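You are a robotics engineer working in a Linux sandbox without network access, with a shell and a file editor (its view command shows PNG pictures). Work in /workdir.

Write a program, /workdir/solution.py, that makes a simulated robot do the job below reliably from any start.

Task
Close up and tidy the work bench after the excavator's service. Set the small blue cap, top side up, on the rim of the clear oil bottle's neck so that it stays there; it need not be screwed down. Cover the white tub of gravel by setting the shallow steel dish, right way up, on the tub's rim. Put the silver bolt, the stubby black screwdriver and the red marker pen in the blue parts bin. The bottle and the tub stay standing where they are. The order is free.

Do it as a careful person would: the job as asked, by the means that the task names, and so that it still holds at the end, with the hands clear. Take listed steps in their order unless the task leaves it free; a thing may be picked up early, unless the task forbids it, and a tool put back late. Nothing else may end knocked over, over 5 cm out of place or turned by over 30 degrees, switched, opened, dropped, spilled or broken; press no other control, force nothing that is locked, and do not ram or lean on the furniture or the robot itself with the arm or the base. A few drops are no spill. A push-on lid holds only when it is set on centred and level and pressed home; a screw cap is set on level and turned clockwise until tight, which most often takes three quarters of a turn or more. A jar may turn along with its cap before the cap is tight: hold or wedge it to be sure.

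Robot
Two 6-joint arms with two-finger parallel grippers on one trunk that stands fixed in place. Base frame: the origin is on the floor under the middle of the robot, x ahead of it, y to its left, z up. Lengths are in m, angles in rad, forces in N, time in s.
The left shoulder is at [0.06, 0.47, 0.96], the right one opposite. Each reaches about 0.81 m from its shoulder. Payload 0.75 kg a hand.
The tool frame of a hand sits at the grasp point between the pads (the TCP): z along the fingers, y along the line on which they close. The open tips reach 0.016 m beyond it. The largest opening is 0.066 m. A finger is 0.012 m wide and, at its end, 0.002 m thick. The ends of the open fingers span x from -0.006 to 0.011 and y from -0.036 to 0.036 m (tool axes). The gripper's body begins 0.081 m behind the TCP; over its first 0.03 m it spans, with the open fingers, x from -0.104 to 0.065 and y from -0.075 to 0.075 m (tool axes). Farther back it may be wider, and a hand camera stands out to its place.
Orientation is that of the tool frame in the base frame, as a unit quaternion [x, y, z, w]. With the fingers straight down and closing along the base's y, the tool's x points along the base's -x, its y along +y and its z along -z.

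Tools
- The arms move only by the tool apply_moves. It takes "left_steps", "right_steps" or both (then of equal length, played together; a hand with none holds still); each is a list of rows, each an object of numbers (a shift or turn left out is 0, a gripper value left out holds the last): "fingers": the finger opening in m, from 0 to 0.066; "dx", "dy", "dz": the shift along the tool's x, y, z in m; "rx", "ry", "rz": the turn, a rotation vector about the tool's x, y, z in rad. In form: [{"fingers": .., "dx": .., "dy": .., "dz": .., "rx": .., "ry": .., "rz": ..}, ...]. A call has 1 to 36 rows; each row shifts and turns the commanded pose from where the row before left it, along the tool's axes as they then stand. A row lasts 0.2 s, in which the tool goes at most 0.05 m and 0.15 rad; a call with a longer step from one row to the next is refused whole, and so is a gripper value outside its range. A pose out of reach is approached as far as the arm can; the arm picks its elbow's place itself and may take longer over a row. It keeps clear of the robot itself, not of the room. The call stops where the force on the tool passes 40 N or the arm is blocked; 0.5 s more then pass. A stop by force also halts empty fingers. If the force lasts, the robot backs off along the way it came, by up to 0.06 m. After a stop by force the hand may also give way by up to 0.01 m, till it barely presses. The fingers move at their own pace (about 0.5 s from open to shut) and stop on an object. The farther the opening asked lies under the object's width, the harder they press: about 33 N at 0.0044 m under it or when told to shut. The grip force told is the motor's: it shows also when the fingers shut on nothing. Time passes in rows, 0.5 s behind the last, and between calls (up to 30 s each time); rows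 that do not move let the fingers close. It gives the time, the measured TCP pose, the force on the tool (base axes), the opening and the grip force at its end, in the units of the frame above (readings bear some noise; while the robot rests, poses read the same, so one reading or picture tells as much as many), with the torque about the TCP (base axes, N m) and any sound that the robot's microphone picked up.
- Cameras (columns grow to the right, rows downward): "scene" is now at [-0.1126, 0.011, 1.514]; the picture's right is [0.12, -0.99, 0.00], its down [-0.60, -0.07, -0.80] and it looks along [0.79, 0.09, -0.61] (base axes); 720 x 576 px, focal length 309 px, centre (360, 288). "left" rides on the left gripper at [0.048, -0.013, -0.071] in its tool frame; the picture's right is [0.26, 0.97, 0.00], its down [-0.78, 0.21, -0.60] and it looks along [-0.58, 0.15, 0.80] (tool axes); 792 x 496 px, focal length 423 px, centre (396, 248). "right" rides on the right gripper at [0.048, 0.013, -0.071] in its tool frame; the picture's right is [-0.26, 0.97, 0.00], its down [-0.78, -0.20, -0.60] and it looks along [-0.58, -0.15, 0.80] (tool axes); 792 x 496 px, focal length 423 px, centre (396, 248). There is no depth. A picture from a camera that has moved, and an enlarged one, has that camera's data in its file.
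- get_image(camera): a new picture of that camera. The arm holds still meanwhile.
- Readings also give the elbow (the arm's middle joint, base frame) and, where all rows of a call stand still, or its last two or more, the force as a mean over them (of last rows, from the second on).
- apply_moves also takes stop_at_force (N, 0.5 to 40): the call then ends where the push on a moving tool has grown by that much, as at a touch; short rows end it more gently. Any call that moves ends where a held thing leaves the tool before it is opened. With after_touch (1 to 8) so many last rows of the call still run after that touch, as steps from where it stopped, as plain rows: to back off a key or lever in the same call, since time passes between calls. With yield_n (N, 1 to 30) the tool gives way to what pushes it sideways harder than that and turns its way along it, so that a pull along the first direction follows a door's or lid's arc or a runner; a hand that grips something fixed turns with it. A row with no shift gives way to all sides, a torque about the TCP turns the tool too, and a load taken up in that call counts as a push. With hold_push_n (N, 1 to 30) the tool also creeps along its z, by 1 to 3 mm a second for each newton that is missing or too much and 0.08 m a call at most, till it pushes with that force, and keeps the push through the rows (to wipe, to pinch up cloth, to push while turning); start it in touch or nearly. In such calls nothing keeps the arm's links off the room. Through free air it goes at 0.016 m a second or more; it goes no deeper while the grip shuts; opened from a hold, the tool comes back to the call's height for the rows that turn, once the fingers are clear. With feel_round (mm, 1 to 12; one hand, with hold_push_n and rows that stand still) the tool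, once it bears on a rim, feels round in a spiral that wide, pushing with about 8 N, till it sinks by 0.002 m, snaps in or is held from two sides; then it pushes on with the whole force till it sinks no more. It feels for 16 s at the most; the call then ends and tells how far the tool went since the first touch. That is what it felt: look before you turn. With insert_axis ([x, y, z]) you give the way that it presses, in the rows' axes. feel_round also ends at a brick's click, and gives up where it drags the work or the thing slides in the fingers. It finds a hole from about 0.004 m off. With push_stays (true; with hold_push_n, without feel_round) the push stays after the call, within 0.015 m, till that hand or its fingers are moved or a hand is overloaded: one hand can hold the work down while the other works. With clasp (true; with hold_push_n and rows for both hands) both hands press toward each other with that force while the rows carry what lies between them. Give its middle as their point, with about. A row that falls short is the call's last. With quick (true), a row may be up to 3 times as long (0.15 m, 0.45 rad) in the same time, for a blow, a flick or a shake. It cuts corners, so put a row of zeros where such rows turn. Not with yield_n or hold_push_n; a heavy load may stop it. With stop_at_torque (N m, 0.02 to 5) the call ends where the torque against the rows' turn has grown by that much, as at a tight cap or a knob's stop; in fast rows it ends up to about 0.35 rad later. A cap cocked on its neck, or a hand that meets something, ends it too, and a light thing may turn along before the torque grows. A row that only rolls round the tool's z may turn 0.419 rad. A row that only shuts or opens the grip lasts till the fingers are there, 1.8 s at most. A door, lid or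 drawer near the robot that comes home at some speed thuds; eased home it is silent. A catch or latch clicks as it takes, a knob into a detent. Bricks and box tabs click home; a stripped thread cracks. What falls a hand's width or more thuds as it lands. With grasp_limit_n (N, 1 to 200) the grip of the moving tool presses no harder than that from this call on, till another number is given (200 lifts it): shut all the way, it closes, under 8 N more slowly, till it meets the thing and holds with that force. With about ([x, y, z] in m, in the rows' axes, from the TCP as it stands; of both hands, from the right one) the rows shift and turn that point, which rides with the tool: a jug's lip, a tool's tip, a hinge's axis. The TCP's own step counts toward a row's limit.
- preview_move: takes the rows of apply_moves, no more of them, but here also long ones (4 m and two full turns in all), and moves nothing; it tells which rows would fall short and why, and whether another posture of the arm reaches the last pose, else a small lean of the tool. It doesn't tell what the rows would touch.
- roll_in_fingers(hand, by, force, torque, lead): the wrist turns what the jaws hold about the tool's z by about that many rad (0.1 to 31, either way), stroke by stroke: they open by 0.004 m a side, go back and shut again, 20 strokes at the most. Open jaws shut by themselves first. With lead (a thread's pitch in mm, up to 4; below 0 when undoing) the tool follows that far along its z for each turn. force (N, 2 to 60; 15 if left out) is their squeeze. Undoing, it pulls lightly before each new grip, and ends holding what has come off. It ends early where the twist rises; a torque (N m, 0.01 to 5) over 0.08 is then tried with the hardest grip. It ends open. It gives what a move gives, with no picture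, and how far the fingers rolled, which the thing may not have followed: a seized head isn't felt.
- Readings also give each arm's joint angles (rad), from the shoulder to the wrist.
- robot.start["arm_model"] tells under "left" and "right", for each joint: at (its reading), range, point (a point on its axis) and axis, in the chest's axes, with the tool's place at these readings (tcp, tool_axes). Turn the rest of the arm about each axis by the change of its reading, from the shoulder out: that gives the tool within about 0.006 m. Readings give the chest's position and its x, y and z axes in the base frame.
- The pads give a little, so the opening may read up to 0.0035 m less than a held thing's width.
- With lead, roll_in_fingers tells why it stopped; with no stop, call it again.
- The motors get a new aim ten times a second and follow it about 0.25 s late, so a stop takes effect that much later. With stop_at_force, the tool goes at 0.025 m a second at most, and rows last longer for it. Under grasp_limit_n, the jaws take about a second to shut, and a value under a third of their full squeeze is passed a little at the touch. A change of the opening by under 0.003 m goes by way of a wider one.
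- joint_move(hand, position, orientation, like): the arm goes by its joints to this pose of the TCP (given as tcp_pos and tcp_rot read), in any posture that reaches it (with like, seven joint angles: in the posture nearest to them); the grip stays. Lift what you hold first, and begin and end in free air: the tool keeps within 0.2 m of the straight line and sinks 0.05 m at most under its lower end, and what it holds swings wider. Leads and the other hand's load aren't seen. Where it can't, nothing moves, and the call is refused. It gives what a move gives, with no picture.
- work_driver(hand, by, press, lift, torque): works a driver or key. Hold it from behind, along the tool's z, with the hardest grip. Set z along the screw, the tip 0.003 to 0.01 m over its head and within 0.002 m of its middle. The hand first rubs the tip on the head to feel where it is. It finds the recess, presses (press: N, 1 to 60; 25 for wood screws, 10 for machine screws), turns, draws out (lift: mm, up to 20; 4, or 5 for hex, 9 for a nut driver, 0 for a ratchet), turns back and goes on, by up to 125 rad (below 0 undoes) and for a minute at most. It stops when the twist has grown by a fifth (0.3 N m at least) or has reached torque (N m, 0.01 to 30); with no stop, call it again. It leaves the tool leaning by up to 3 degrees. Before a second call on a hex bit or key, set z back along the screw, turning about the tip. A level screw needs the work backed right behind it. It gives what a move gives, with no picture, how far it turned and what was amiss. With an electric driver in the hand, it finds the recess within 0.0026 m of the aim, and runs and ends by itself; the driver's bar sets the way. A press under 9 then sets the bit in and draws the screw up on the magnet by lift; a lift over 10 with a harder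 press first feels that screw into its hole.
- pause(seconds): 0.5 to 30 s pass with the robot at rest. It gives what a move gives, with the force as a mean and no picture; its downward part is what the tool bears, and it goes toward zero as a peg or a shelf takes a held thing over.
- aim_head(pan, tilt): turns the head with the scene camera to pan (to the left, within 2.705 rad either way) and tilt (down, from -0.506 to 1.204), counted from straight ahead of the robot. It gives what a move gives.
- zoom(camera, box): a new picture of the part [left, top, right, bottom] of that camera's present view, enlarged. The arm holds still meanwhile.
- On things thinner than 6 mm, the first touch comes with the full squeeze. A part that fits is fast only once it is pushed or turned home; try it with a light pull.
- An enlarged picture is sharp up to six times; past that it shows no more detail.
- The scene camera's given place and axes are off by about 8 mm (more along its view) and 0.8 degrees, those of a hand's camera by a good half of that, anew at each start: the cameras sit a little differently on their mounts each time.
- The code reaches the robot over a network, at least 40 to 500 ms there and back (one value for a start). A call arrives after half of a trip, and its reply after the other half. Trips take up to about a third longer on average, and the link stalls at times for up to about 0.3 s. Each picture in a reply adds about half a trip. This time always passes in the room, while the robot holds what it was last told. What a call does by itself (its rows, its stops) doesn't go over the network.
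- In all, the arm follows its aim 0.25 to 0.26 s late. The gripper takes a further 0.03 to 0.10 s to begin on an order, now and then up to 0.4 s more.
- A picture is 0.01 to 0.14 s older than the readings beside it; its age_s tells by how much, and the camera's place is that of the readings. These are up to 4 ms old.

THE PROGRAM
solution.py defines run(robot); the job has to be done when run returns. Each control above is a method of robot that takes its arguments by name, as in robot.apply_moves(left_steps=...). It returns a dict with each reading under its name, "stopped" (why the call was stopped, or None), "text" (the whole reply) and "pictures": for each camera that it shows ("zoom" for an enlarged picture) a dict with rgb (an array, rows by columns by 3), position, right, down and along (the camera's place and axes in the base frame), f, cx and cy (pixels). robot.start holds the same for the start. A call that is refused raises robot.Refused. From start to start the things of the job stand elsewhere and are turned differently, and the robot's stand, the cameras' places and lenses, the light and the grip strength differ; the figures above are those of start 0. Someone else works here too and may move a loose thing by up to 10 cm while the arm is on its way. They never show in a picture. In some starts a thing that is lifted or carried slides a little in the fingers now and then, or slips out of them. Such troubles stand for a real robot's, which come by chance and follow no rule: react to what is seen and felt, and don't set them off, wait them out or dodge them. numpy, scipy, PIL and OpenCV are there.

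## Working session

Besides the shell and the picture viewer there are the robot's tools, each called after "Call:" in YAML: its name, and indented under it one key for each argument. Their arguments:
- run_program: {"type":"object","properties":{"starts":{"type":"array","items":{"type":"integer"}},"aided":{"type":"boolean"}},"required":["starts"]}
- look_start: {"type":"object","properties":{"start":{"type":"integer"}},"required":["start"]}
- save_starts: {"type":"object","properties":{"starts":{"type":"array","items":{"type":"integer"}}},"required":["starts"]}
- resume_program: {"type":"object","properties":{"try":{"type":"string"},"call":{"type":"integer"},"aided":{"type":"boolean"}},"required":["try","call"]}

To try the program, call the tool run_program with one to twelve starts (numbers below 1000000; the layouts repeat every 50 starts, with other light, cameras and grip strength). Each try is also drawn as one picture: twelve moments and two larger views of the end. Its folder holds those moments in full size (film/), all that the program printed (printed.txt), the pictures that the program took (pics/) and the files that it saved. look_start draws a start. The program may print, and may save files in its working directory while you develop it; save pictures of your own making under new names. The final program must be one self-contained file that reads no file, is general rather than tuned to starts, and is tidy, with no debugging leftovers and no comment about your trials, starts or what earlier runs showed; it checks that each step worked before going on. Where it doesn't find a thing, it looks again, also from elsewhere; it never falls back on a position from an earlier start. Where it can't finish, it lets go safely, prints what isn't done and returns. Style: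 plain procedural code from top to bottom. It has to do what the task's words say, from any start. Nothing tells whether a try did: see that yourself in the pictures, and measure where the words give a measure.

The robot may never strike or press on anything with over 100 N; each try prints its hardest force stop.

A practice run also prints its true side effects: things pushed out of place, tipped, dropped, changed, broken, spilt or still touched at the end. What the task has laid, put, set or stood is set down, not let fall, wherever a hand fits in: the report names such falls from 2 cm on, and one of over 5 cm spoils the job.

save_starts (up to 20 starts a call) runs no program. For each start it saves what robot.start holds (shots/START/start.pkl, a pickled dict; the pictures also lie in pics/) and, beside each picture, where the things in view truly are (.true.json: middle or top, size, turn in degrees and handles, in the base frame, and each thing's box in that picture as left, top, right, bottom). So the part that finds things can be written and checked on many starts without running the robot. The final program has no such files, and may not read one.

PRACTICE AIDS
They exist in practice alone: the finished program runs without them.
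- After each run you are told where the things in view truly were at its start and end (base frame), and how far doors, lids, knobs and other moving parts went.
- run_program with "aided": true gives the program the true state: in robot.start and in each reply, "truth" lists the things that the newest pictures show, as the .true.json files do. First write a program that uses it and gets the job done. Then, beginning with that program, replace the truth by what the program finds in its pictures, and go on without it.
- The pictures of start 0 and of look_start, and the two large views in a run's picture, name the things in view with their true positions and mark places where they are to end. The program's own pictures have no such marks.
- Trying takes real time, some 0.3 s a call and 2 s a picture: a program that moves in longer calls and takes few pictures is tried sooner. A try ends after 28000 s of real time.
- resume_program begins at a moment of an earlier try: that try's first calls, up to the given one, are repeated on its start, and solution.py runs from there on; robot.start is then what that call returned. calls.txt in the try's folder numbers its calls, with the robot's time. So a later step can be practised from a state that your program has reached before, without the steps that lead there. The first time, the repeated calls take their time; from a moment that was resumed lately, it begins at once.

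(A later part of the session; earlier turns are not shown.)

```bash
cd /workdir && cat parts/p4_find.py; cat dev/trace.py
```

```text
# ---------------------------------------------------------------- finding things in pictures

# A paint tells how the tones change toward the inside of an outline, and whether the other way counts too.
PAINTS = {"blue": (0, 1, 0, 0), "hole": (0, -1, 0, 0), "red": (0, -0.5, -0.5, 0), "amber": (0, -2, 0, 0),
          "dark": (-1, -2, 0, 0), "bright": (1, 0, 0, 0), "pale": (0.7, -3, 0, 0),
          "line": (1, 0, 0, 1), "inner": (1, 0, 0, 1), "outer": (1, 0, 0, 1)}


def turned(name, paint, *rings):
    """A convex part of a thing, spanned by rings round its axis."""
    return SimpleNamespace(paint=paint, solid=len(rings) > 1, points=np.concatenate([ring(name, 48, *r) for r in rings]))


def slab(paint, *levels):
    """A convex part of a thing, spanned by rectangles: height, x from and to, y from and to."""
    points = np.array([(x, y, level[0]) for level in levels for x in level[1:3] for y in level[3:]])
    return SimpleNamespace(paint=paint, solid=len(levels) > 1, points=points)


PARTS = {
    "cap": [turned("cap", "blue", (0, 0.0167), (0.0155, 0.0167), (0.016, 0.0161)),
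            turned("cap", "line", (0.0151, 0.0162))],
    "bottle": [turned("bottle", "amber", (0, 0.0287), (0.004, 0.0337), (0.1304, 0.0337), (0.1643, 0.0155)),
               turned("bottle", "blue", (0.1706, 0.0169), (0.1721, 0.0169)), turned("bottle", "hole", (0.172, 0.0136))],
    "neck": [turned("neck", "blue", (-0.0174, 0.0169), (-0.0159, 0.0169)), turned("neck", "hole", (-0.016, 0.0136))],
    "dish": [turned("dish", "line", (0.0413, 0.0749)), turned("dish", "inner", (0.012, 0.0639)),
             turned("dish", "outer", (0, 0.05), (0.004, 0.058), (0.012, 0.0648), (0.0413, 0.0749))],
    "tub": [turned("tub", "pale", (0, 0.0501), (0.0856, 0.0579)), turned("tub", "line", (0.0856, 0.0577))],
    "marker": [turned("marker", "bright", (-0.0586, 0.0084), (0.0193, 0.0084)),
               turned("marker", "red", (0.0217, 0.0091), (0.0675, 0.0085)),
               turned("marker", "red", (-0.0664, 0.0083), (-0.0586, 0.0084))],
    "screwdriver": [turned("screwdriver", "dark", (-0.0482, 0.004), (-0.0435, 0.015, 0.07), (-0.0394, 0.0172, 0.07),
                           (-0.019, 0.0165, 0.07), (-0.005, 0.012, 0.1)),
                    turned("screwdriver", "dark", (-0.007, 0.012, 0.1), (0.001, 0.0133, 0.1), (0.003, 0.011)),
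                    turned("screwdriver", "bright", (0.004, 0.002), (0.033, 0.002)),
                    turned("screwdriver", "dark", (0.033, 0.0028), (0.043, 0.0027), (0.048, 0.001))],
    "bolt": [turned("bolt", "bright", (-0.024, 0.0042, 0, 0.0014), (0.0261, 0.0035)),
             slab("bright", (0.0169, -0.029, -0.0228, -0.005, 0.005)),
             turned("bolt", None, (-0.029, 0.009, 0, 0.002), (-0.0228, 0.009, 0, 0.002))],
    "bin": [slab("blue", (0, -0.112, 0.114, -0.071, 0.071), (0.0655, -0.112, 0.118, -0.071, 0.071)),
            slab("blue", (0, -0.112, -0.11, -0.071, 0.071), (0.124, -0.114, -0.112, -0.074, 0.074)),
            slab("blue", (0, -0.112, 0.114, 0.062, 0.071), (0.124, -0.114, 0.117, 0.066, 0.074)),
            slab("blue", (0, -0.112, 0.114, -0.071, -0.062), (0.124, -0.114, 0.117, -0.074, -0.066))]}
# The step of the search for each thing, and the score from which it counts as seen.
STEP = {"cap": 0.004, "bottle": 0.005, "neck": 0.004, "dish": 0.005, "tub": 0.005, "marker": 0.006,
        "screwdriver": 0.006, "bolt": 0.004, "bin": 0.012}
SEEN_FROM = {"cap": 0.6, "bottle": 0.55, "neck": 0.7, "dish": 0.5, "tub": 0.55, "marker": 0.7,
             "screwdriver": 0.6, "bolt": 0.56, "bin": 0.66}
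CLEAR_EDGE, CHANCE_SCORE = 0.06, 0.35


def size_of(name):
    return np.ptp(surface_points(name), axis=0)


def outline(name, eye, count):
    """Some points, outward normals and paints along the outlines that a thing shows to an eye, in its own axes."""
    look, spacing = unit(-eye), np.pi * size_of(name)[:2].mean() / count
    across = unit(np.cross(look, [0.6, 0.8, 0] if abs(look[2]) > 0.5 else UP))
    shown = []
    for part in PARTS[name]:
        rays = part.points - eye
        flat = rays @ np.c_[across, np.cross(look, across)] * length(eye) / np.maximum(rays @ look, 0.005)[:, None]
        order = cv2.convexHull(flat.astype(np.float32), returnPoints=False)[:, 0]
        order = np.r_[order, order[0]]
        run = np.r_[0, np.cumsum(length(np.diff(flat[order], axis=0)))]
        marks = np.arange(min(spacing, run[-1]) / 2, run[-1], spacing)
        sides = unit(np.cross(rays[order[1:]], rays[order[:-1]]))
        points = np.stack([np.interp(marks, run, values) for values in part.points[order].T], -1)
        shown.append(SimpleNamespace(paint=part.paint, solid=part.solid, sides=sides, distance=length(rays.mean(0)),
                                     points=points, normals=sides[np.searchsorted(run, marks) - 1]))
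    samples = []
    for a in (part for part in shown if part.paint):
        # A vessel's inner lines show only through its opening, which is its first part, and the outer ones only beside it.
        beyond = ((a.points - eye) @ shown[0].sides.T).max(1)
        keep = {"inner": beyond < 0, "outer": beyond > 0.002}.get(a.paint, np.ones(len(beyond), bool))
        for b in shown:
            if a is not b and a.solid and b.solid and (b.distance < a.distance or b.paint == a.paint):
                keep &= ((a.points - eye) @ b.sides.T).max(1) > -0.0003
        samples.append((a.points[keep], a.normals[keep], np.repeat(a.paint, keep.sum())))
    return [np.concatenate(values) for values in zip(*samples)]


def sight(S, shot):
    """A shot made ready for the search: its tones and the tone of the bare bench."""
    view = SimpleNamespace(hand=shot.hand, camera=true_camera(S, shot), tone=tones(blur(shot.rgb, 0.6)), seen=shot.seen, bench=None)
    bench = tones_at(screened(view, {}), cell_points(S.map, 8 * np.argwhere(S.map.bare[::8, ::8])[:, ::-1]))
    bench = bench[np.isfinite(bench[:, 0])]
    view.bench = np.median(bench, 0) if len(bench) > 20 else None
    return view


def screened(view, things):
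    """A view with NaN for what the fingers and these things cover."""
    seen = view.seen.copy()
    for name, pose in things.items():
        for part in PARTS[name]:
            seen &= ~outline_mask(view.camera, carry(pose, part.points), seen.shape, 2)
    return SimpleNamespace(**{**vars(view), "seen": seen, "tone": np.where(seen[..., None], view.tone, np.nan)})


def tones_at(view, points):
    pixels = project(view.camera, points).astype(np.float32).reshape(-1, 2)
    padded = np.resize(pixels, (len(pixels) // 1000 + 1, 1000, 2))
    found = cv2.remap(view.tone, padded, None, cv2.INTER_LINEAR, borderValue=(np.nan,) * 3)
    return found.reshape(-1, 3)[:len(pixels)].reshape(points.shape)


def eye_of(view, poses):
    return carry(np.linalg.inv(poses), view.camera.pose[None, :3, 3])[..., 0, :]


def edge_maps(tone, paint, spread=2):
    """For each of twelve directions, how clear an edge of a paint faces that way within some pixels."""
    down, right = (np.nan_to_num(-2.5 * slope) for slope in np.gradient(blur(tone @ np.float32(paint[:3]), 0.6)))
    size = np.hypot(down, right) + 1e-6
    clearness = size / (0.5 * size + 0.5 * cv2.dilate(size, np.ones((4 * spread + 1,) * 2)) + CLEAR_EDGE)
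    maps = np.full((12, tone.shape[0] + 2, tone.shape[1] + 2), np.nan, np.float16)
    for layer, (x, y, _) in zip(maps, np.float32(heading(np.arange(12) * np.pi / 6))):
        facing = (x * right + y * down) / size
        facing = np.square(np.square(facing if paint[3] else excess(facing)))
        layer[1:-1, 1:-1] = blur(cv2.dilate(clearness * facing, np.ones((2 * spread - 1,) * 2)), 0.5 * spread) + 0 * tone[..., 0]
    return maps


def likely_places(view, name, places, count):
    """The places at which something of a thing's main colour stands out most from what is round it."""
    levels = places[:, None] + np.array([[0.5], [0.8]]) * size_of(name)[2] * UP
    around = levels[:, :1] + 0.9 * size_of(name)[1] * heading(np.arange(12) * np.pi / 6)
    inside, outside = (tones_at(view, points) @ np.float32(PAINTS[PARTS[name][0].paint][:3]) for points in (levels, around))
    stands_out = np.median(np.nan_to_num(np.fmax(*inside.T)[:, None] - outside, nan=0.1), 1)
    return places[np.argsort(-stands_out)[:count]]


def rough_poses(view, name, places, count):
    """The few poses, with the thing lying at one of some places, that agree best with a picture."""
    step, size = STEP[name], size_of(name)
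    places = places[np.isfinite(tones_at(view, places[:, None] + np.array([[0], [size[2]]]) * UP)).any((1, 2))]
    if len(places) == 0:
        return []
    yaws = np.arange(0, 2 * np.pi, 3 * step / size[0]) if name in RODS + ("bin",) else np.zeros(1)
    if len(yaws) > 1:
        places = likely_places(view, name, places, 60000 // len(yaws))
    poses = standing(*places[:, :2].T[..., None], yaws, places[:, 2:]).reshape(-1, 4, 4)
    poses = poses @ standing(-PARTS[name][0].points[:, 0].mean(), 0, 0, 0)
    eyes, scores = eye_of(view, poses), np.zeros(len(poses))
    scale = min(1, 3.5 * np.median(length(eyes)) / (step * view.camera.f))
    tone = cv2.resize(view.tone, None, fx=scale, fy=scale, interpolation=cv2.INTER_AREA)
    kinds = sorted({PAINTS[part.paint] for part in PARTS[name] if part.paint})
    maps = np.array([edge_maps(tone, kind) for kind in kinds])
    groups = np.round(3 * unit(eyes)) @ [1, 8, 64]
    for group in np.unique(groups):
        points, normals, paints = outline(name, eyes[groups == group].mean(0), 36)
        on, off = (scale * project(view.camera, carry(poses[groups == group], p)) for p in (points, points + 0.001 * normals))
        facing = np.round(np.arctan2(*np.moveaxis(off - on, -1, 0)[::-1]) * 6 / np.pi).astype(int) % 12
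        columns, rows = np.moveaxis(np.clip(on + 1 + scale / 2, 0, np.array(maps.shape[:1:-1]) - 1).astype(int), -1, 0)
        edges = maps[[kinds.index(PAINTS[paint]) for paint in paints], facing, rows, columns]
        scores[groups == group] = np.nan_to_num(np.float32(edges), nan=0.2).mean(1)
    best, marks = [], carry(poses, np.array([[0, 0, 0], [size[0] / 4, 0, 0]]))
    while len(best) < count and scores.max() > 0:
        best.append(poses[scores.argmax()])
        scores[length(marks - marks[scores.argmax()]).max(1) < 2.5 * step] = 0
    return best


def moved(pose, twists):
    """A pose shifted and turned in its own axes."""
    return pose @ frame(twists[..., :3], rotation(twists[..., 3:]))


def edge_profiles(view, name, pose, reach):
    """The outline of a thing, and how clear an edge of the right kind is at each distance from it."""
    eye = eye_of(view, pose)
    points, normals, paints = outline(name, eye, 100)
    paints = np.float32([PAINTS[paint] for paint in paints])
    width = max(STEP[name] / 7, 0.9 * length(eye) / view.camera.f)
    offsets = np.arange(-int(3 * reach / width), int(3 * reach / width) + 1) * width / 3
    values = (tones_at(view, carry(pose, points + offsets[:, None, None] * normals)) * paints[:, :3]).sum(-1)
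    change = -gaussian_filter1d(values, 3, axis=0, order=1, truncate=2.5) * 3 * np.sqrt(2 * np.pi)
    strength = excess(change) + paints[:, 3] * excess(-change)
    return points, normals, offsets, strength / (0.5 * strength + 0.5 * np.fmax.reduce(strength) + CLEAR_EDGE)


def fit_pose(view, name, pose, freedom):
    """The pose near a guess whose outline lies best on a picture's edges, with its score and the share in sight.

    The rows of freedom are the largest shifts and turns tried, in the thing's axes."""
    for span in (1.0, 0.4):
        points, normals, offsets, profiles = edge_profiles(view, name, pose, np.abs(freedom[:, :3]).max() + 2 * STEP[name])
        effects = freedom @ np.c_[normals, np.cross(points, normals)].T
        filled, seen = np.nan_to_num(profiles), np.isfinite(profiles[len(offsets) // 2])

        def cost(numbers):
            place = np.clip((numbers @ effects - offsets[0]) / (offsets[1] - offsets[0]), 0, len(offsets) - 1.001)
            below, samples = place.astype(int), np.arange(len(points))
            values = filled[below, samples] * (1 - place % 1) + filled[below + 1, samples] * (place % 1)
            return 0.004 * (numbers ** 2).sum(1) - values @ seen / max(seen.sum(), 10)

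        high = np.full(len(freedom), span)
        numbers = search(cost, np.r_[random_tries(-high, high, 600), [0 * high]], -high, high, 8, 3)[0]
        best = minimize(lambda tried: cost(tried[None])[0], numbers, method="SLSQP", options={"eps": 0.002, "ftol": 1e-6})
        pose, total = moved(pose, best.x @ freedom), best.fun
    around = tones_at(view, carry(pose, points + (0.001 + 2 * STEP[name]) * normals)[seen])
    return SimpleNamespace(pose=pose, score=-total, share=seen.mean(), merit=seen.mean() * (-total - CHANCE_SCORE),
                           on_bench=bench_share(view, around))


def bench_share(view, tone):
    """The share of some tones that are the bench's, in light or shade."""
    tone = tone[np.isfinite(tone[:, 0])]
    if view.bench is None or len(tone) == 0:
        return 1.0
    return np.mean((np.abs(tone - view.bench) < [0.65, 0.16, 0.08]).all(1))


def bench_freedom(name):
    """How a thing that lies on the bench may be off a rough pose; the screwdriver may tip forward."""
    step = 1.5 * STEP[name]
    freedom = np.diag([step, step, 0, 0, 0.12, 2 * step / size_of(name)[0]])
    freedom[4, [0, 2]] = -0.002, -0.002
    return freedom[[0, 1] + [5] * (name in RODS + ("bin",)) + [4] * (name == "screwdriver")]


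def turn_bin_round(view, pose, former):
    """The bin's pose with its x toward the end whose wall has the label and the gap, which are not blue."""
    ends = sorted([pose, pose @ standing(0, 0, np.pi, 0)], key=lambda end: -end[:3, 0] @ former[:3, 0])
    wall = block((0.114, 0.114, 1), (-0.055, 0.055, 12), (0.03, 0.115, 12))
    blues = np.array([tones_at(view, carry(end, wall))[:, 1] for end in ends])
    others = np.sum(blues[:, np.isfinite(blues).all(0)] < 0.17 + (0.17 if view.bench is None else view.bench[1]), 1)
    return ends[int(others[1] > others[0] + 3)]


TN={'lid':'cap','bottle of hydraulic oil':'bottle','steel parts dish':'dish','tub of model gravel':'tub','marker pen':'marker','parts bin':'bin','stubby screwdriver':'screwdriver','bolt':'bolt'}
import sys as _sys
_G=SimpleNamespace(robot=None,S=None)
def _t(name):
    t=_G.robot.truth.get([k for k,v in TN.items() if v==name][0]) if name in TN.values() else None
    return t
def _tr(name):
    t=_t(name)
    return '' if not t else 'T[%s %.3f %.3f %.3f yaw %d tilt %d @%d]'%(name,*t['centre'],t['yaw'],t['tilt'],t.get('call',0))
def _err(name,pose):
    t=_t(name)
    if not t: return 'at %s'%pose[:3,3].round(3)
    c=carry(pose,np.array([[0,0,AXIS_HEIGHT.get(name) or size_of(name)[2]/2]]))[0]
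    a=(np.degrees(np.arctan2(pose[1,0],pose[0,0]))-t['yaw']+(90 if name=='bin' else 0)+180)%360-180 if name in RODS+('bin',) else 0
    return 'err %s yaw %.0f tilt %.0f/%d'%(((c-t['centre'])*1000).round(1),a,np.degrees(np.arccos(np.clip(pose[2,2],-1,1))),t['tilt'])
_out=open('trace.txt','w'); _print=print
def print(*a,**k):
    _print(*a,file=_out,flush=True)
    if not str(a[0]).startswith((' ','PLAN')): _print(*a)
def _p(*a): print('  %4d'%_G.robot.n,*a)
def _wrap(fn,after=None,before=None):
    f=globals()[fn]
    def g(*a,**k):
        if before: before(*a,**k)
        r=f(*a,**k)
        if after: after(r,*a,**k)
        return r
    globals()[fn]=g
def _caller():
    f=_sys._getframe(2); names=[]
    while f and len(names)<3:
        if f.f_code.co_name not in('g','<lambda>','look','_caller','<listcomp>'): names.append(f.f_code.co_name)
        f=f.f_back
    return '<'.join(names[:2])
def _tag(r,S,hand):
    _G.robot.log[-1][1]['tag']=_caller(); _G.robot.log[-1][1]['state']=pickle.dumps(dict(things=S.things,calibration=S.calibration,load=S.load))
def _tag2(r,S,name):
    _G.robot.log[-1][1]['tag']='glance '+name; _G.robot.log[-1][1]['seen']=cv2.imencode('.png',r.seen.astype('u1'))[1]
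_wrap('glance',_tag2)
def _held(r,S,plan):
    _p('held',plan.name,_err(plan.name,true_tool(S,plan.hand)@np.linalg.inv(plan.hold)),'gap',finger_gap(S,plan.hand))
_wrap('check_load',lambda r,S,plan:plan.name in RODS and _held(r,S,plan))
def _keep(S,*a,**k):
    _G.S=S; _G.robot.states[_G.robot.n]=pickle.dumps({k:v for k,v in vars(S).items() if k not in('robot','map','scene','ties','fingertips','reply')})
_wrap('hand_shot',_tag)
_wrap('expect',lambda r,S,view,name,*a:(view.hand or view.seen.shape[1]<1000 or not r.there or r.score<SEEN_FROM[name]) and _p('expect',name,view.hand,'sc %.2f sh %.2f'%(r.score,r.share),'there' if r.there else 'GONE' if r.gone else 'hidden',_err(name,r.pose)))
_f0=find
def find(S,views,name,places,good,*a):
    fits=[]
    def g2(fit): fits.append(fit); return good(fit)
    r=_f0(S,views,name,places,g2,*a); fits.sort(key=lambda f:-f.merit)
    _p('find',name,len(views),views[0].hand if views else '',_err(name,S.things[name]) if r else 'NOT FOUND '+_tr(name),' | '.join('%.2f/%.2f/%.1f%s'%(f.score,f.share,f.on_bench,'*'*int(good(f))) for f in fits[:3]))
    return r
_wrap('find_on_rim',lambda r,S,view,name:_p('on rim',name,_err(name,S.things[name]) if name in S.things else 'NOT FOUND',is_done(S,name),_tr(name),_tr(GOALS[name])))
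_fp=fit_pose
def fit_pose(view,name,pose,freedom):
    r=_fp(view,name,pose,freedom); _G.fit=r
    if name=='neck': _p('neck sc %.2f sh %.2f'%(r.score,r.share),((r.pose-pose)[:3,3]*1000).round(1))
    return r
_wrap('see_load',lambda r,S,view,plan:_p('load',plan.name,r[1],'sc %.2f sh %.2f'%(_G.fit.score,_G.fit.share),_err(plan.name,r[0]),'gap',finger_gap(S,plan.hand),(np.linalg.inv(plan.hold)[:3,3]*1000).round(1)))
_wrap('lower',lambda r,S,hand,h,*a:_p('lower left %.1f'%(r*1000),_tr(_G.name),_tr(GOALS[_G.name]) if S.load.size else ''))
def _aim(r,S,hand,target,point,*a):
    e=(carry(tool_at(hand,at_height(hand,true_joints(S,hand),target[2,3])),point[None])-carry(target,point[None]))[0,:2]
    _p('aim',(e*1000).round(1),'above %.1f'%(1000*(true_tool(S,hand)-target)[2,3]))
_wrap('take_aim',_aim)
def _plan(r,S,name):
    _G.name=name; print('PLAN',_G.robot.n,name,r.hand,r.goal,'%.1f'%r.cost,r.numbers.round(2),_tr(name))
_wrap('choose_transfer',_plan)
_wrap('plan_placing',lambda r,S,plan:plan.goal in('bin','bench') and _p('placing',plan.numbers[5:11].round(3),'fall %.0f'%(1000*fall_height(plan.name,plan.goal,plan.target))))
_wrap('let_go',lambda r,S,plan:_p('let go',_tr(plan.name),_tr(GOALS[plan.name])))
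_wrap('check_grip',None,lambda S,plan:GRIPS[plan.name].width[0]<finger_gap(S,plan.hand)<GRIPS[plan.name].width[1] or _p('gap',finger_gap(S,plan.hand),_tr(plan.name)))
_wrap('move_to',lambda r,S,hand,q,*a:miss(S,hand,q)>0.012 and _p('miss %.0f'%(1000*miss(S,hand,q))))
_wrap('survey',lambda r,S,*a:(_keep(S),_p('survey',[n for n in GOALS if is_done(S,n)],'missing',[n for n in TN.values() if n not in S.things],'cpu %.0f'%time.process_time(),'MB',__import__('resource').getrusage(0).ru_maxrss//1024,'t',S.reply['time'])))
_run=run
def run(robot):
    _G.robot=Logged(robot); _G.robot.states={}
    try: _run(_G.robot)
    finally:
        _G.robot.save(); pickle.dump(_G.robot.states,open('states.pkl','wb'))
        if _G.S: pickle.dump(_G.S.calibration,open('cal.pkl','wb'))
_wrap('plan_slide',lambda r,S,name:_p('SLIDE plan',r.hand,'%.1f'%r.cost,r.shift.round(3)))
_wrap('make_room',lambda r,S,name,cost:_p('ROOM',name,'%.1f'%cost,r,_tr('bin')))
```

```bash
cd /workdir && cat parts/p2_cam.py; cat dev/dbg.py; cat dev/jt.py dev/pics.py dev/replan.py
```

```text
# ---------------------------------------------------------------- cameras and their calibration

MOUNT = {"left": frame([0.048, -0.0127, -0.071], rotation([-0.5436, -0.4189, 1.2644])),
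         "right": frame([0.048, 0.0127, -0.071], rotation([-0.4482, -0.5828, 1.7590]))}
# The calibration holds shift and turn of the scene camera, then for each arm the offsets
# of its joints, shift and turn of its camera, and shift and turn of its foot.
ARM_PART = {"left": slice(6, 24), "right": slice(24, 42)}
CALIBRATION_SPREAD = np.array([0.008] * 3 + [0.014] * 3 + 2 * (
    [0.01, 0.01, 0.015, 0.04, 0.04, 0.05] + [0.004] * 3 + [0.007] * 3 + [0.004, 0.003, 0.002, 0.006, 0.006, 0.001]))
FINGER_CORNER = np.array([0.0083, 0.001, 0.016])
FINGER = np.array([[-0.0025, 0, 0.016], [0.0085, 0, 0.016], [-0.0025, 0.0012, 0.016], [0.0085, 0.0012, 0.016],
                   [-0.021, 0.005, -0.06], [0.025, 0.006, -0.06], [-0.021, 0.032, -0.06], [0.025, 0.032, -0.06]])
KNUCKLE = np.array([[x, y, z] for y in (0.006, 0.028)
                    for x, z in ((0, -0.037), (0.02, -0.037), (0.026, -0.044), (0.029, -0.052), (0.029, -0.06))])
CELL = 0.001
MAP_CORNER, MAP_SHAPE = np.array([0.95, 0.85]), (780, 1700)


def camera_of(picture):
    axes = np.stack([picture["right"], picture["down"], picture["along"]], 1)
    return SimpleNamespace(pose=frame(picture["position"], Rotation.from_matrix(axes).as_matrix()),
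                           f=picture["f"], centre=np.array([picture["cx"], picture["cy"]]) - 0.5)


def project(camera, points):
    local = (points - camera.pose[:3, 3]) @ camera.pose[:3, :3]
    return camera.centre + camera.f * local[..., :2] / np.maximum(local[..., 2:], 0.005)


def on_level(camera, pixels, height=BENCH_Z):
    """Where the rays of these pixels meet a level plane."""
    rays = (np.asarray(pixels) - camera.centre) / camera.f @ camera.pose[:3, :2].T + camera.pose[:3, 2]
    return camera.pose[:3, 3] + rays * (height - camera.pose[2, 3]) / np.minimum(rays[..., 2:], -1e-3)


def mount_of(hand, calibration):
    numbers = calibration[ARM_PART[hand]]
    return frame(MOUNT[hand][:3, 3] + numbers[6:9], rotation(numbers[9:12]) @ MOUNT[hand][:3, :3])


def true_camera(S, shot, calibration=None):
    """The camera of a shot, corrected by the calibration."""
    calibration = S.calibration if calibration is None else calibration
    pose = shot.given.pose
    if shot.hand is None:
        pose = frame(pose[:3, 3] + calibration[:3], rotation(calibration[3:6]) @ pose[:3, :3])
    else:
        pose = tool_for_reading(shot.hand, shot.q, calibration) @ shot.rest @ mount_of(shot.hand, calibration)
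    return SimpleNamespace(pose=pose, f=shot.given.f, centre=shot.given.centre)


def scene_shot(S, lefts=(0, 180, 360, 540), tops=(144, 288)):
    """Enlarged scene pictures, by default of the whole bench, joined into one."""
    rows = [[S.robot.zoom(camera="scene", box=[left, top, left + 180, top + 144])["pictures"]["zoom"]
             for left in lefts] for top in tops]
    rgb = np.vstack([np.hstack([picture["rgb"] for picture in row]) for row in rows])
    return SimpleNamespace(hand=None, given=camera_of(rows[0][0]), rgb=rgb, seen=np.ones(rgb.shape[:2], bool))


def hand_shot(S, hand):
    picture = S.robot.get_image(camera=hand)["pictures"][hand]
    given, q = camera_of(picture), read_joints(S, hand)
    rest = np.linalg.inv(tool_at(hand, q)) @ given.pose @ np.linalg.inv(MOUNT[hand])
    return SimpleNamespace(hand=hand, given=given, rgb=picture["rgb"], seen=~finger_mask(S, hand), q=q, rest=rest,
                           gap=finger_gap(S, hand))


def tool_camera(S, hand, calibration=None):
    """A hand's camera in the axes of its own tool."""
    camera = camera_of(S.robot.start["pictures"][hand])
    camera.pose = mount_of(hand, S.calibration if calibration is None else calibration)
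    return camera


def finger_points(points, side, gap):
    return (points + np.multiply.outer(gap, [0, 0.5, 0])) * [1, side, 1]


def outline_mask(camera, points, shape, margin=0):
    """The pixels that a convex body covers."""
    hull = cv2.convexHull(np.clip(project(camera, points), -2e4, 2e4).astype(np.float32))
    mask = cv2.fillConvexPoly(np.zeros(shape, np.uint8), np.round(hull).astype(np.int32), 1)
    if margin:
        cv2.polylines(mask, [np.round(hull).astype(np.int32)], True, 1, 2 * margin)
    return mask > 0


def finger_mask(S, hand):
    camera, shape = tool_camera(S, hand), S.robot.start["pictures"][hand]["rgb"].shape[:2]
    return np.any([outline_mask(camera, finger_points(part, side, finger_gap(S, hand)), shape, 4)
                   for side in (-1, 1) for part in (FINGER, KNUCKLE)], 0)


def fingertip_pixels(S, shots):
    """The outer corners of the open fingertips: what stays dark in all the shots."""
    camera, gap = tool_camera(S, shots[0].hand), shots[0].gap
    light = blur(np.max([shot.rgb.max(2) for shot in shots], 0), 0.7)
    found = []
    for side in (-1, 1):
        tip, beyond = project(camera, finger_points(FINGER_CORNER + [[0, 0, 0], [0.002, -0.0005, 0.002]], side, gap))
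        rows, columns = np.mgrid[:light.shape[0], :light.shape[1]]
        near = np.hypot(columns - tip[0], rows - tip[1]) < 90
        dark = morph(light < np.percentile(light[near], [5, 80]).mean(), cv2.MORPH_OPEN, 3)
        labels = cv2.connectedComponents(dark.astype(np.uint8))[1]
        finger = near & dark & (labels == np.bincount(labels[near & dark]).argmax())
        pixels = np.c_[columns[finger], rows[finger]]
        ahead = pixels @ unit(beyond - tip)
        found.append(pixels[ahead > ahead.max() - 1].mean(0))
    return SimpleNamespace(shot=shots[0], pixels=np.array(found))


def cell_points(view, cells):
    """Bench points of a top view's cells (column, row)."""
    cells = np.asarray(cells, float)
    return np.concatenate([view.corner - cells[..., ::-1] * CELL, np.full(cells.shape[:-1] + (1,), BENCH_Z)], -1)


def top_view(S, shot):
    """A shot redrawn on the bench's plane, with far things at the top."""
    camera = true_camera(S, shot)
    rows, columns = np.nonzero(shot.seen[::8, ::8])
    points = on_level(camera, 8 * np.c_[columns, rows])[:, :2]
    reach = 2.2 * (camera.pose[2, 3] - BENCH_Z)
    points = np.clip(points, camera.pose[:2, 3] - reach, camera.pose[:2, 3] + reach)
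    cells = np.clip((MAP_CORNER - points) / CELL, 0, MAP_SHAPE).astype(int)
    first = np.minimum(cells.min(0), np.array(MAP_SHAPE) - 16)
    size = np.maximum(cells.max(0) - first, 16)
    view = SimpleNamespace(shot=shot, camera=camera, first=first, corner=MAP_CORNER - first * CELL)
    points = cell_points(view, np.stack(np.meshgrid(np.arange(size[1]), np.arange(size[0])), -1))
    pixels = project(camera, points).astype(np.float32)
    view.rgb = cv2.remap(shot.rgb, pixels, None, cv2.INTER_LINEAR).astype(np.float32)
    view.seen = cv2.remap(shot.seen.astype(np.uint8) * 255, pixels, None, cv2.INTER_LINEAR) == 255
    view.seen &= length(points[..., :2] - camera.pose[:2, 3]) < reach
    return view


def blur(image, sigma):
    return cv2.GaussianBlur(image.astype(np.float32), (0, 0), sigma)


def masked_blur(image, mask, sigma):
    return blur(image * mask, sigma) / np.maximum(blur(mask, sigma), 1e-3)


def morph(mask, operation, size):
    kernel = cv2.getStructuringElement(cv2.MORPH_ELLIPSE, (size, size))
    return cv2.morphologyEx(mask.astype(np.uint8), operation, kernel) > 0


def tones(rgb):
    """Brightness, blue against red and green against both, on a log scale."""
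    red, green, blue = np.moveaxis(np.log(rgb + 4.0), -1, 0)
    return np.stack([(red + green + blue) / 3, blue - red, green - (red + blue) / 2], -1)


def bench_grain(view):
    """The mottling of the bare bench top in a view, and where the bench is bare."""
    tone = tones(blur(view.rgb, 1.0))
    light = blur(tone[..., 0], 1.5)
    smooth = view.seen & (np.hypot(*np.gradient(light)) < 0.02)
    greyish = smooth & (light > np.log(55)) & (np.abs(tone[..., 1] - 0.17) < 0.28)
    if greyish.sum() < 2000:
        return np.zeros_like(light), np.zeros_like(smooth)
    bare = smooth & (np.abs(tone - np.median(tone[greyish], 0)) < [0.4, 0.08, 0.04]).all(-1)
    bare = morph(morph(bare, cv2.MORPH_ERODE, 7), cv2.MORPH_OPEN, 15)
    grain = masked_blur(tone[..., 0], bare, 1.2) - masked_blur(tone[..., 0], bare, 5)
    grain = (grain - masked_blur(grain, bare, 5)) * bare
    return grain / np.sqrt(masked_blur(grain ** 2, bare, 12) + 0.002 ** 2), bare


def on_map(view, values):
    (top, left), (rows, columns) = view.first, values.shape
    whole = np.zeros(MAP_SHAPE, values.dtype)
    whole[top:top + rows, left:left + columns] = values
    return whole


def draw_map(S):
    """From the scene picture: the bench's mottling, which hand pictures are matched to, its extent and what is bare."""
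    view = top_view(S, S.scene)
    grain, bare = (on_map(view, values) for values in bench_grain(view))
    labels = cv2.connectedComponents(bare.astype(np.uint8))[1]
    top = bare & (np.bincount(labels.ravel())[labels] > 4000)
    bench = cv2.fillConvexPoly(np.zeros(MAP_SHAPE, np.uint8), cv2.convexHull(cv2.findNonZero(top.astype(np.uint8))), 1)
    S.map = SimpleNamespace(grain=grain, bare=bare, bench=morph(bench, cv2.MORPH_DILATE, 15), corner=MAP_CORNER, camera=view.camera)


def map_value(values, points):
    rows, columns = np.moveaxis(np.clip((MAP_CORNER - points[..., :2]) / CELL, 0, np.subtract(MAP_SHAPE, 1)).astype(int), -1, 0)
    return values[rows, columns]


def match_grain(S, view, reach):
    """Patches of bench that a hand's view shares with the map: cells in the map, here and there."""
    half, found = 22, []
    grain, bare = bench_grain(view)
    padded = np.pad(S.map.grain, reach)
    step = int(np.clip(np.sqrt(bare.sum() / 120), 10, 40))
    for row, column in zip(*grid(*(np.arange(half, size - half, step) for size in bare.shape))):
        window = np.s_[row - half:row + half + 1, column - half:column + half + 1]
        patch, weight = grain[window], bare[window].astype(np.float32)
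        if weight.mean() < 0.65:
            continue
        top, left = view.first + (row - half, column - half)
        area = padded[top:top + 2 * (half + reach) + 1, left:left + 2 * (half + reach) + 1]
        energy = np.maximum(cv2.matchTemplate(area ** 2, weight, cv2.TM_CCORR), 0.4 * weight.sum())
        fit = cv2.matchTemplate(area, patch, cv2.TM_CCORR) / np.sqrt(energy * (patch ** 2).sum() + 1e-6)
        _, best, _, (i, j) = cv2.minMaxLoc(fit)
        if best > 0.4 and 0 < min(i, j) and max(i, j) < 2 * reach:
            here = np.array([left, top]) + half
            slip = np.array([i + peak_offset(*fit[j, i - 1:i + 2]), j + peak_offset(*fit[j - 1:j + 2, i])]) - reach
            found.append((here, here + slip))
    return np.array(found).reshape(-1, 2, 2)


def peak_offset(before, peak, after):
    return (before - after) / np.minimum(2 * (before + after - 2 * peak), -1e-9)


def tie_to_map(S, shot, reach):
    """Pixels of a hand's shot and of the scene picture that show the same spots of the bench."""
    view = top_view(S, shot)
    pairs = match_grain(S, view, reach)
    if len(pairs) < 8:
        return None
    here, there = pairs[:, 0].astype(np.float32), pairs[:, 1].astype(np.float32)
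    _, agree = cv2.estimateAffine2D(here, there, ransacReprojThreshold=1.0 + reach / 20, maxIters=3000)
    keep = np.flatnonzero(agree) if agree is not None else []
    if len(keep) < max(8, 0.25 * len(pairs)):
        return None
    keep = keep[np.linspace(0, len(keep) - 1, min(len(keep), 40)).astype(int)]
    return SimpleNamespace(shot=shot, pixels=project(view.camera, cell_points(S.map, here[keep])),
                           scene_pixels=project(S.map.camera, cell_points(S.map, there[keep])))


def calibration_misfit(calibration, S):
    scene = true_camera(S, S.scene, calibration)
    misfit = [calibration / CALIBRATION_SPREAD]
    for tie in S.ties:
        seen = on_level(true_camera(S, tie.shot, calibration), tie.pixels)
        misfit.append((seen - on_level(scene, tie.scene_pixels))[:, :2].ravel() / 0.002)
    for tips in S.fingertips:
        corners = np.array([finger_points(FINGER_CORNER, side, tips.shot.gap) for side in (-1, 1)])
        misfit.append((project(tool_camera(S, tips.shot.hand, calibration), corners) - tips.pixels).ravel())
    return np.concatenate(misfit)


def refit_calibration(S):
    S.calibration = least_squares(calibration_misfit, S.calibration, args=(S,), loss="soft_l1",
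                                  x_scale=CALIBRATION_SPREAD, max_nfev=6).x


import pickle, time
class Logged:
    def __init__(s,robot):
        s._r=robot; s.start=robot.start; s.Refused=robot.Refused; s.log=[('start',{},s.pack(robot.start))]; s.truth={}; s.n=0; s.pic=2
        for t in robot.start.get('truth') or []: s.truth[t['name']]=t
    def __getattr__(s,name):
        def f(**kw):
            r=getattr(s._r,name)(**kw); s.n+=1
            for t in r.get('truth') or []: s.truth[t['name']]=dict(t,call=s.n)
            s.log.append((name,kw,s.pack(r)))
            if r.get('stopped') or 'out of reach' in r['text']: print('   !! call',s.n,r.get('stopped'),[l for l in r['text'].split('\n') if 'reach' in l])
            return r
        return f
    def pack(s,r):
        e={k:v for k,v in r.items() if k!='pictures'}
        e['pictures']={c:dict(p,rgb=cv2.imencode('.jpg',p['rgb'],[cv2.IMWRITE_JPEG_QUALITY,97,cv2.IMWRITE_JPEG_SAMPLING_FACTOR,cv2.IMWRITE_JPEG_SAMPLING_FACTOR_444])[1]) for c,p in r.get('pictures',{}).items()}
        return e
    def save(s): pickle.dump(s.log,open('log.pkl','wb'))
np.set_printoptions(suppress=True,linewidth=200,precision=4)
exec(open('/workdir/dev/lib.py').read())
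def commands(L,h):
    """k -> (commanded joints, read joints)"""
    S=SimpleNamespace(reply=L[0][2]); T=tool_at(h,read_joints(S,h)); out={}
    if length(T[:3,3]-[0.3,SHOULDER[h][1],1.158])<0.02: pass
    for k,(name,kw,e,last) in enumerate(L):
        if name=='apply_moves' and h+'_steps' in kw:
            for r in kw[h+'_steps']: T=T@frame([r.get(x,0) for x in('dx','dy','dz')],rotation([r.get(x,0) for x in('rx','ry','rz')]))
            S.reply=e; q=read_joints(S,h)
            if e['stopped'] and 'commanded pose is now' in e['stopped']: T=tool_at(h,q)
            out[k]=(solve_joints(h,T),q,len(kw[h+'_steps']))
    return out
if __name__=='__main__':
    L=load(sys.argv[1]); h=sys.argv[2]; a,b=int(sys.argv[3]),int(sys.argv[4]); prev=None
    for k,(c,q,n) in commands(L,h).items():
        if a<=k<=b: print(k,n,'dcmd',((c-prev[0])*1000).round(0).astype(int),'dq',((q-prev[1])*1000).round(0).astype(int),'lag',((q-c)*1000).round(0).astype(int),'q',q[1:5].round(2),'z %.1f'%(tool_at(h,q)[2,3]*1000),'F',L[k][2][h+'_ft_force'])
        prev=(c,q)
exec(open('/workdir/dev/lib.py').read())
L=load(sys.argv[1]); ks=[int(k) for k in sys.argv[2].split(',')]; sc=float(sys.argv[3]) if len(sys.argv)>3 else 0.6
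mont([bgr(rgb(list(L[k][2]['pictures'].values())[0])) for k in ks],'/workdir/view/m.png',int(sys.argv[4]) if len(sys.argv)>4 else 3,sc,[f"{k} {L[k][1].get('tag')}" for k in ks])
exec(open('/workdir/dev/far2.py').read().split('sys.argv=')[0])
run,k,name=sys.argv[1],int(sys.argv[2]),sys.argv[3]
L=load(run); st=pickle.load(open(f'/workdir/runs/{run}states.pkl','rb')); print(list(st))
S=SimpleNamespace(**pickle.loads(st[k])); k0=[i for i,e in enumerate(L) if e[0]=='zoom' and i<=k][-8]; S.scene=scene_at(S,L,k0); draw_map(S)
T={}
for e in L[:k+1]: T.update(truth_things(e[2].get('truth') or []))
for n in S.things: print(n,perr(n,S.things[n],T[n]).round(1) if n in T else '',end=' ')
print(); S.sources[name]=S.things[name]; p=choose_transfer(S,name)
```

```bash
cd /workdir && grep -n "" runs/018_start32/trace.txt | sed -n '/PLAN 192/,$p' | cut -c1-210 | head -90
```

```text
82:PLAN 192 dish left bench 16.9 [ 0.68 -0.24  0.81 -0.85  0.    0.5   0.02 -0.64  0.    0.    0.   -1.92] T[dish 0.680 0.070 0.921 yaw 76 tilt 0 @192]
83:PLAN 192 dish left bench 16.9 [ 0.68 -0.24  0.81 -0.85  0.    0.5   0.02 -0.64  0.    0.    0.   -1.92] T[dish 0.680 0.070 0.921 yaw 76 tilt 0 @192]
84:   !! call 194 None ['left hand out of reach, approached as far as the arm can: row 6 (row 6: joint 5 at its end (1 is at the shoulder); short by 0.011 m and 0.017 rad)']
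85:   !! call 195 None ['left hand out of reach, approached as far as the arm can: row 1 (row 1: joint 5 at its end (1 is at the shoulder); short by 0.018 m and 0.017 rad)']
86:   !! call 196 None ['left hand out of reach, approached as far as the arm can: row 1 (row 1: joint 5 at its end (1 is at the shoulder); short by 0.018 m and 0.017 rad)']
87:   !! call 197 None ['left hand out of reach, approached as far as the arm can: row 1 (row 1: joint 5 at its end (1 is at the shoulder); short by 0.018 m and 0.017 rad)']
88:Starting over: something holds the left arm up.
89:   198 let go T[dish 0.680 0.070 0.921 yaw 76 tilt 0 @198] T[tub 0.542 -0.146 0.943 yaw -1 tilt 0 @198]
90:   207 expect cap None sc -0.00 sh 0.00 hidden err [1.5 0.8 0. ] yaw 0 tilt 0/0
91:   207 survey ['marker', 'screwdriver', 'bolt'] missing [] cpu 119 MB 560 t 335.2
92:PLAN 207 dish left bench 22.4 [ 0.57  0.37 -0.81  0.54  0.    0.5   0.02  0.52  0.    0.    0.    3.14] T[dish 0.680 0.070 0.921 yaw 76 tilt 0 @207]
93:PLAN 207 dish left bench 22.4 [ 0.57  0.37 -0.81  0.54  0.    0.5   0.02  0.52  0.    0.    0.    3.14] T[dish 0.680 0.070 0.921 yaw 76 tilt 0 @207]
94:   !! call 208 None ['left hand out of reach, approached as far as the arm can: row 6 (row 6: joint 5 at its end (1 is at the shoulder); short by 0.018 m and 0.017 rad)']
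95:   !! call 209 None ['left hand out of reach, approached as far as the arm can: row 1 (row 1: joint 5 at its end (1 is at the shoulder); short by 0.017 m and 0.017 rad)']
96:   !! call 210 None ['left hand out of reach, approached as far as the arm can: row 1 (row 1: joint 5 at its end (1 is at the shoulder); short by 0.021 m and 0.035 rad)']
97:   !! call 211 None ['left hand out of reach, approached as far as the arm can: row 1 (row 1: joint 5 at its end (1 is at the shoulder); short by 0.019 m and 0.035 rad)']
98:Starting over: something holds the left arm up.
99:   212 let go T[dish 0.680 0.070 0.921 yaw 76 tilt 0 @212] T[tub 0.542 -0.146 0.943 yaw -1 tilt 0 @212]
100:   221 expect cap None sc -0.00 sh 0.00 hidden err [1.5 0.8 0. ] yaw 0 tilt 0/0
101:   221 survey ['marker', 'screwdriver', 'bolt'] missing [] cpu 136 MB 560 t 360.3
102:PLAN 221 dish left bench 25.0 [ 0.69 -0.13  0.81 -0.93  0.    0.5   0.03  0.2   0.    0.    0.   -2.59] T[dish 0.680 0.070 0.921 yaw 76 tilt 0 @221]
103:PLAN 221 cap right bottle 0.3 [ 0.53 -0.25 -0.27  0.3   0.    0.    0.   -1.3   0.    0.    0.    0.  ] T[cap 0.590 -0.400 0.908 yaw -90 tilt 0 @221]
104:   225 expect cap right sc 0.81 sh 1.00 there err [1.5 0.8 0. ] yaw 0 tilt 0/0
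105:   226 aim [0.8 0.6] above 37.0
106:   230 lower left -4.6 T[cap 0.590 -0.400 0.908 yaw -90 tilt 0 @230] 
107:   231 aim [-0.2 -0.4] above 2.8
108:   232 expect cap right sc 0.83 sh 1.00 there err [1.3 0.8 0. ] yaw 0 tilt 0/0
109:   234 lower left 0.1 T[cap 0.590 -0.400 0.908 yaw -90 tilt 0 @234] 
110:   237 load cap True sc 0.76 sh 1.00 err [1.9 0.6 0.6] yaw 0 tilt 4/4 gap 0.0323 [ 4.5 -0.  18.8]
111:   241 load cap True sc 0.73 sh 1.00 err [-0.1  0.7  1.2] yaw 0 tilt 5/5 gap 0.0323 [ 5.  -0.1 18. ]
112:   242 expect bottle None sc 0.75 sh 1.00 there err [1.7 0.8 0. ] yaw 0 tilt 0/0
113:   243 aim [-0.3 -1.3] above 42.4
114:   248 lower left -2.4 T[cap 0.487 -0.348 1.101 yaw -166 tilt 2 @248] T[bottle 0.489 -0.346 0.994 yaw 156 tilt 0 @248]
115:   249 aim [ 0.6 -1. ] above 5.7
116:   250 load cap True sc 0.75 sh 1.00 err [0.3 0.8 0.4] yaw 0 tilt 2/2 gap 0.0323 [ 5.  -0.1 18. ]
117:   250 neck sc 0.86 sh 0.53 [-0.4 -0.3 -0.2]
118:   253 lower left -3.2 T[cap 0.488 -0.345 1.096 yaw -166 tilt 1 @253] T[bottle 0.489 -0.346 0.994 yaw 157 tilt 0 @253]
119:   256 aim [0.2 0.2] above 0.3
120:   257 load cap True sc 0.75 sh 1.00 err [0.2 0.6 1.2] yaw 0 tilt 1/1 gap 0.0323 [ 5.  -0.1 18. ]
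121:   257 neck sc 0.86 sh 0.50 [-0.1 -0.2 -0.5]
122:   264 lower left -2.4 T[cap 0.488 -0.347 1.096 yaw -166 tilt 2 @264] T[bottle 0.489 -0.346 0.994 yaw 156 tilt 0 @264]
123:   268 aim [-0.  0.] above 1.6
124:   269 load cap True sc 0.76 sh 1.00 err [0.3 0.8 0.9] yaw 0 tilt 1/1 gap 0.0323 [ 5.  -0.1 18. ]
125:   269 neck sc 0.86 sh 0.49 [-0.3 -0.  -0.8]
126:   269 lower left -2.4 T[cap 0.488 -0.346 1.096 yaw -166 tilt 1 @269] T[bottle 0.489 -0.346 0.994 yaw 156 tilt 0 @269]
127:   269 aim [-0.2  0.1] above 1.6
128:   272 lower left -0.3 T[cap 0.489 -0.345 1.088 yaw -166 tilt 0 @272] T[bottle 0.489 -0.345 0.994 yaw 157 tilt 0 @272]
129:   274 let go T[cap 0.489 -0.345 1.086 yaw -166 tilt 0 @274] T[bottle 0.489 -0.345 0.994 yaw 157 tilt 0 @274]
130:   277 on rim cap err [ 2.4  0.9 -0.7] yaw 0 tilt 0/0 True T[cap 0.489 -0.345 1.086 yaw -166 tilt 0 @277] T[bottle 0.489 -0.345 0.994 yaw 157 tilt 0 @277]
131:   286 survey ['marker', 'screwdriver', 'bolt', 'cap'] missing [] cpu 158 MB 560 t 446.1
132:PLAN 286 dish left bench 25.3 [ 0.64  0.48 -0.81  0.48  0.    0.5   0.03  0.67  0.    0.    0.    3.13] T[dish 0.680 0.070 0.921 yaw 76 tilt 0 @286]
133:   286 ROOM dish 25.3 False T[bin 0.521 0.301 0.962 yaw 69 tilt 0 @286]
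134:   289 expect dish left sc 0.54 sh 0.57 there err [ 1.7 -0.2  0. ] yaw 0 tilt 0/0
135:   290 aim [-1.4 -0.5] above 38.4
136:   296 lower left -2.4 T[dish 0.680 0.070 0.921 yaw 76 tilt 0 @296] 
137:   297 aim [-0.7 -0.6] above 2.3
138:   298 expect dish left sc 0.50 sh 0.40 hidden err [ 5.5 -4.7  0. ] yaw 0 tilt 0/0
139:   301 lower left -0.6 T[dish 0.680 0.070 0.921 yaw 76 tilt 0 @301] 
140:   304 load dish True sc 0.81 sh 0.29 err [ 7.3 -5.1 -6.8] yaw 0 tilt 4/4 gap 0.0051 [37.8 52.8 49.6]
141:   304 placing [0.499 0.026 0.657 0.    0.    0.   ] fall 0
142:   308 load dish True sc 0.72 sh 0.30 err [11.8  0.5 -5.6] yaw 0 tilt 4/7 gap 0.0051 [37.3 53.  50.7]
143:   309 aim [ 1.  -0.8] above 52.2
144:   313 lower left 0.1 T[dish 0.491 0.022 0.935 yaw 114 tilt 6 @313] T[tub 0.542 -0.146 0.943 yaw -1 tilt 0 @313]
145:   314 aim [0.5 0.1] above 4.3
146:   318 lower left -0.1 T[dish 0.488 0.025 0.926 yaw 115 tilt 5 @318] T[tub 0.542 -0.146 0.943 yaw -1 tilt 0 @318]
147:   320 let go T[dish 0.489 0.026 0.921 yaw 116 tilt 0 @320] T[tub 0.542 -0.146 0.943 yaw -1 tilt 0 @320]
148:   331 survey ['marker', 'screwdriver', 'bolt', 'cap'] missing [] cpu 173 MB 560 t 508.4
149:PLAN 331 dish right tub 0.3 [ 0.43 -0.33 -0.03 -0.68  0.    0.    0.   -0.01  0.    0.    0.    0.  ] T[dish 0.489 0.026 0.921 yaw 116 tilt 0 @331]
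150:   334 miss 13
151:   335 expect dish right sc 0.65 sh 0.56 there err [0.3 2.1 0. ] yaw 0 tilt 0/0
152:   337 aim [0.8 1.3] above 23.4
153:   344 lower left -0.4 T[dish 0.489 0.026 0.921 yaw 116 tilt 0 @344] 
154:   345 aim [-0.   0.8] above 5.2
155:   346 expect dish right sc 0.66 sh 0.46 there err [1.2 1.4 0. ] yaw 0 tilt 0/0
156:   349 lower left -0.4 T[dish 0.489 0.026 0.921 yaw 116 tilt 0 @349] 
157:   352 load dish True sc 0.75 sh 0.21 err [-0.9  1.2  2.1] yaw 0 tilt 2/3 gap 0.0028 [  6.3 -53.   49.2]
158:   356 load dish True sc 0.76 sh 0.21 err [0.1 0.8 1.5] yaw 0 tilt 5/5 gap 0.0028 [  7.5 -53.5  50. ]
159:   357 expect tub None sc 0.75 sh 0.54 there err [ 1.6  1.  -0.5] yaw 0 tilt 0/0
160:   358 aim [ 0.9 -0.7] above 39.3
161:   363 lower left -1.2 T[dish 0.542 -0.148 1.009 yaw 77 tilt 3 @363] T[tub 0.542 -0.146 0.943 yaw -1 tilt 0 @363]
162:   363 aim [0.6 0.4] above 6.8
163:   367 lower left 21.4 T[dish 0.543 -0.146 0.995 yaw 77 tilt 0 @367] T[tub 0.542 -0.146 0.942 yaw -1 tilt 0 @367]
164:   369 let go T[dish 0.543 -0.146 0.996 yaw 77 tilt 0 @369] T[tub 0.542 -0.146 0.943 yaw -1 tilt 0 @369]
165:   374 on rim dish err [2.7 1.6 0.8] yaw 0 tilt 2/0 True T[dish 0.543 -0.146 0.996 yaw 77 tilt 0 @374] T[tub 0.542 -0.146 0.943 yaw -1 tilt 0 @374]
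166:   384 expect tub None sc 0.83 sh 0.30 hidden err [ 1.3  1.2 -0.5] yaw 0 tilt 0/0
167:   384 survey ['marker', 'screwdriver', 'bolt', 'dish', 'cap'] missing [] cpu 189 MB 560 t 580.5
168:All done.
```

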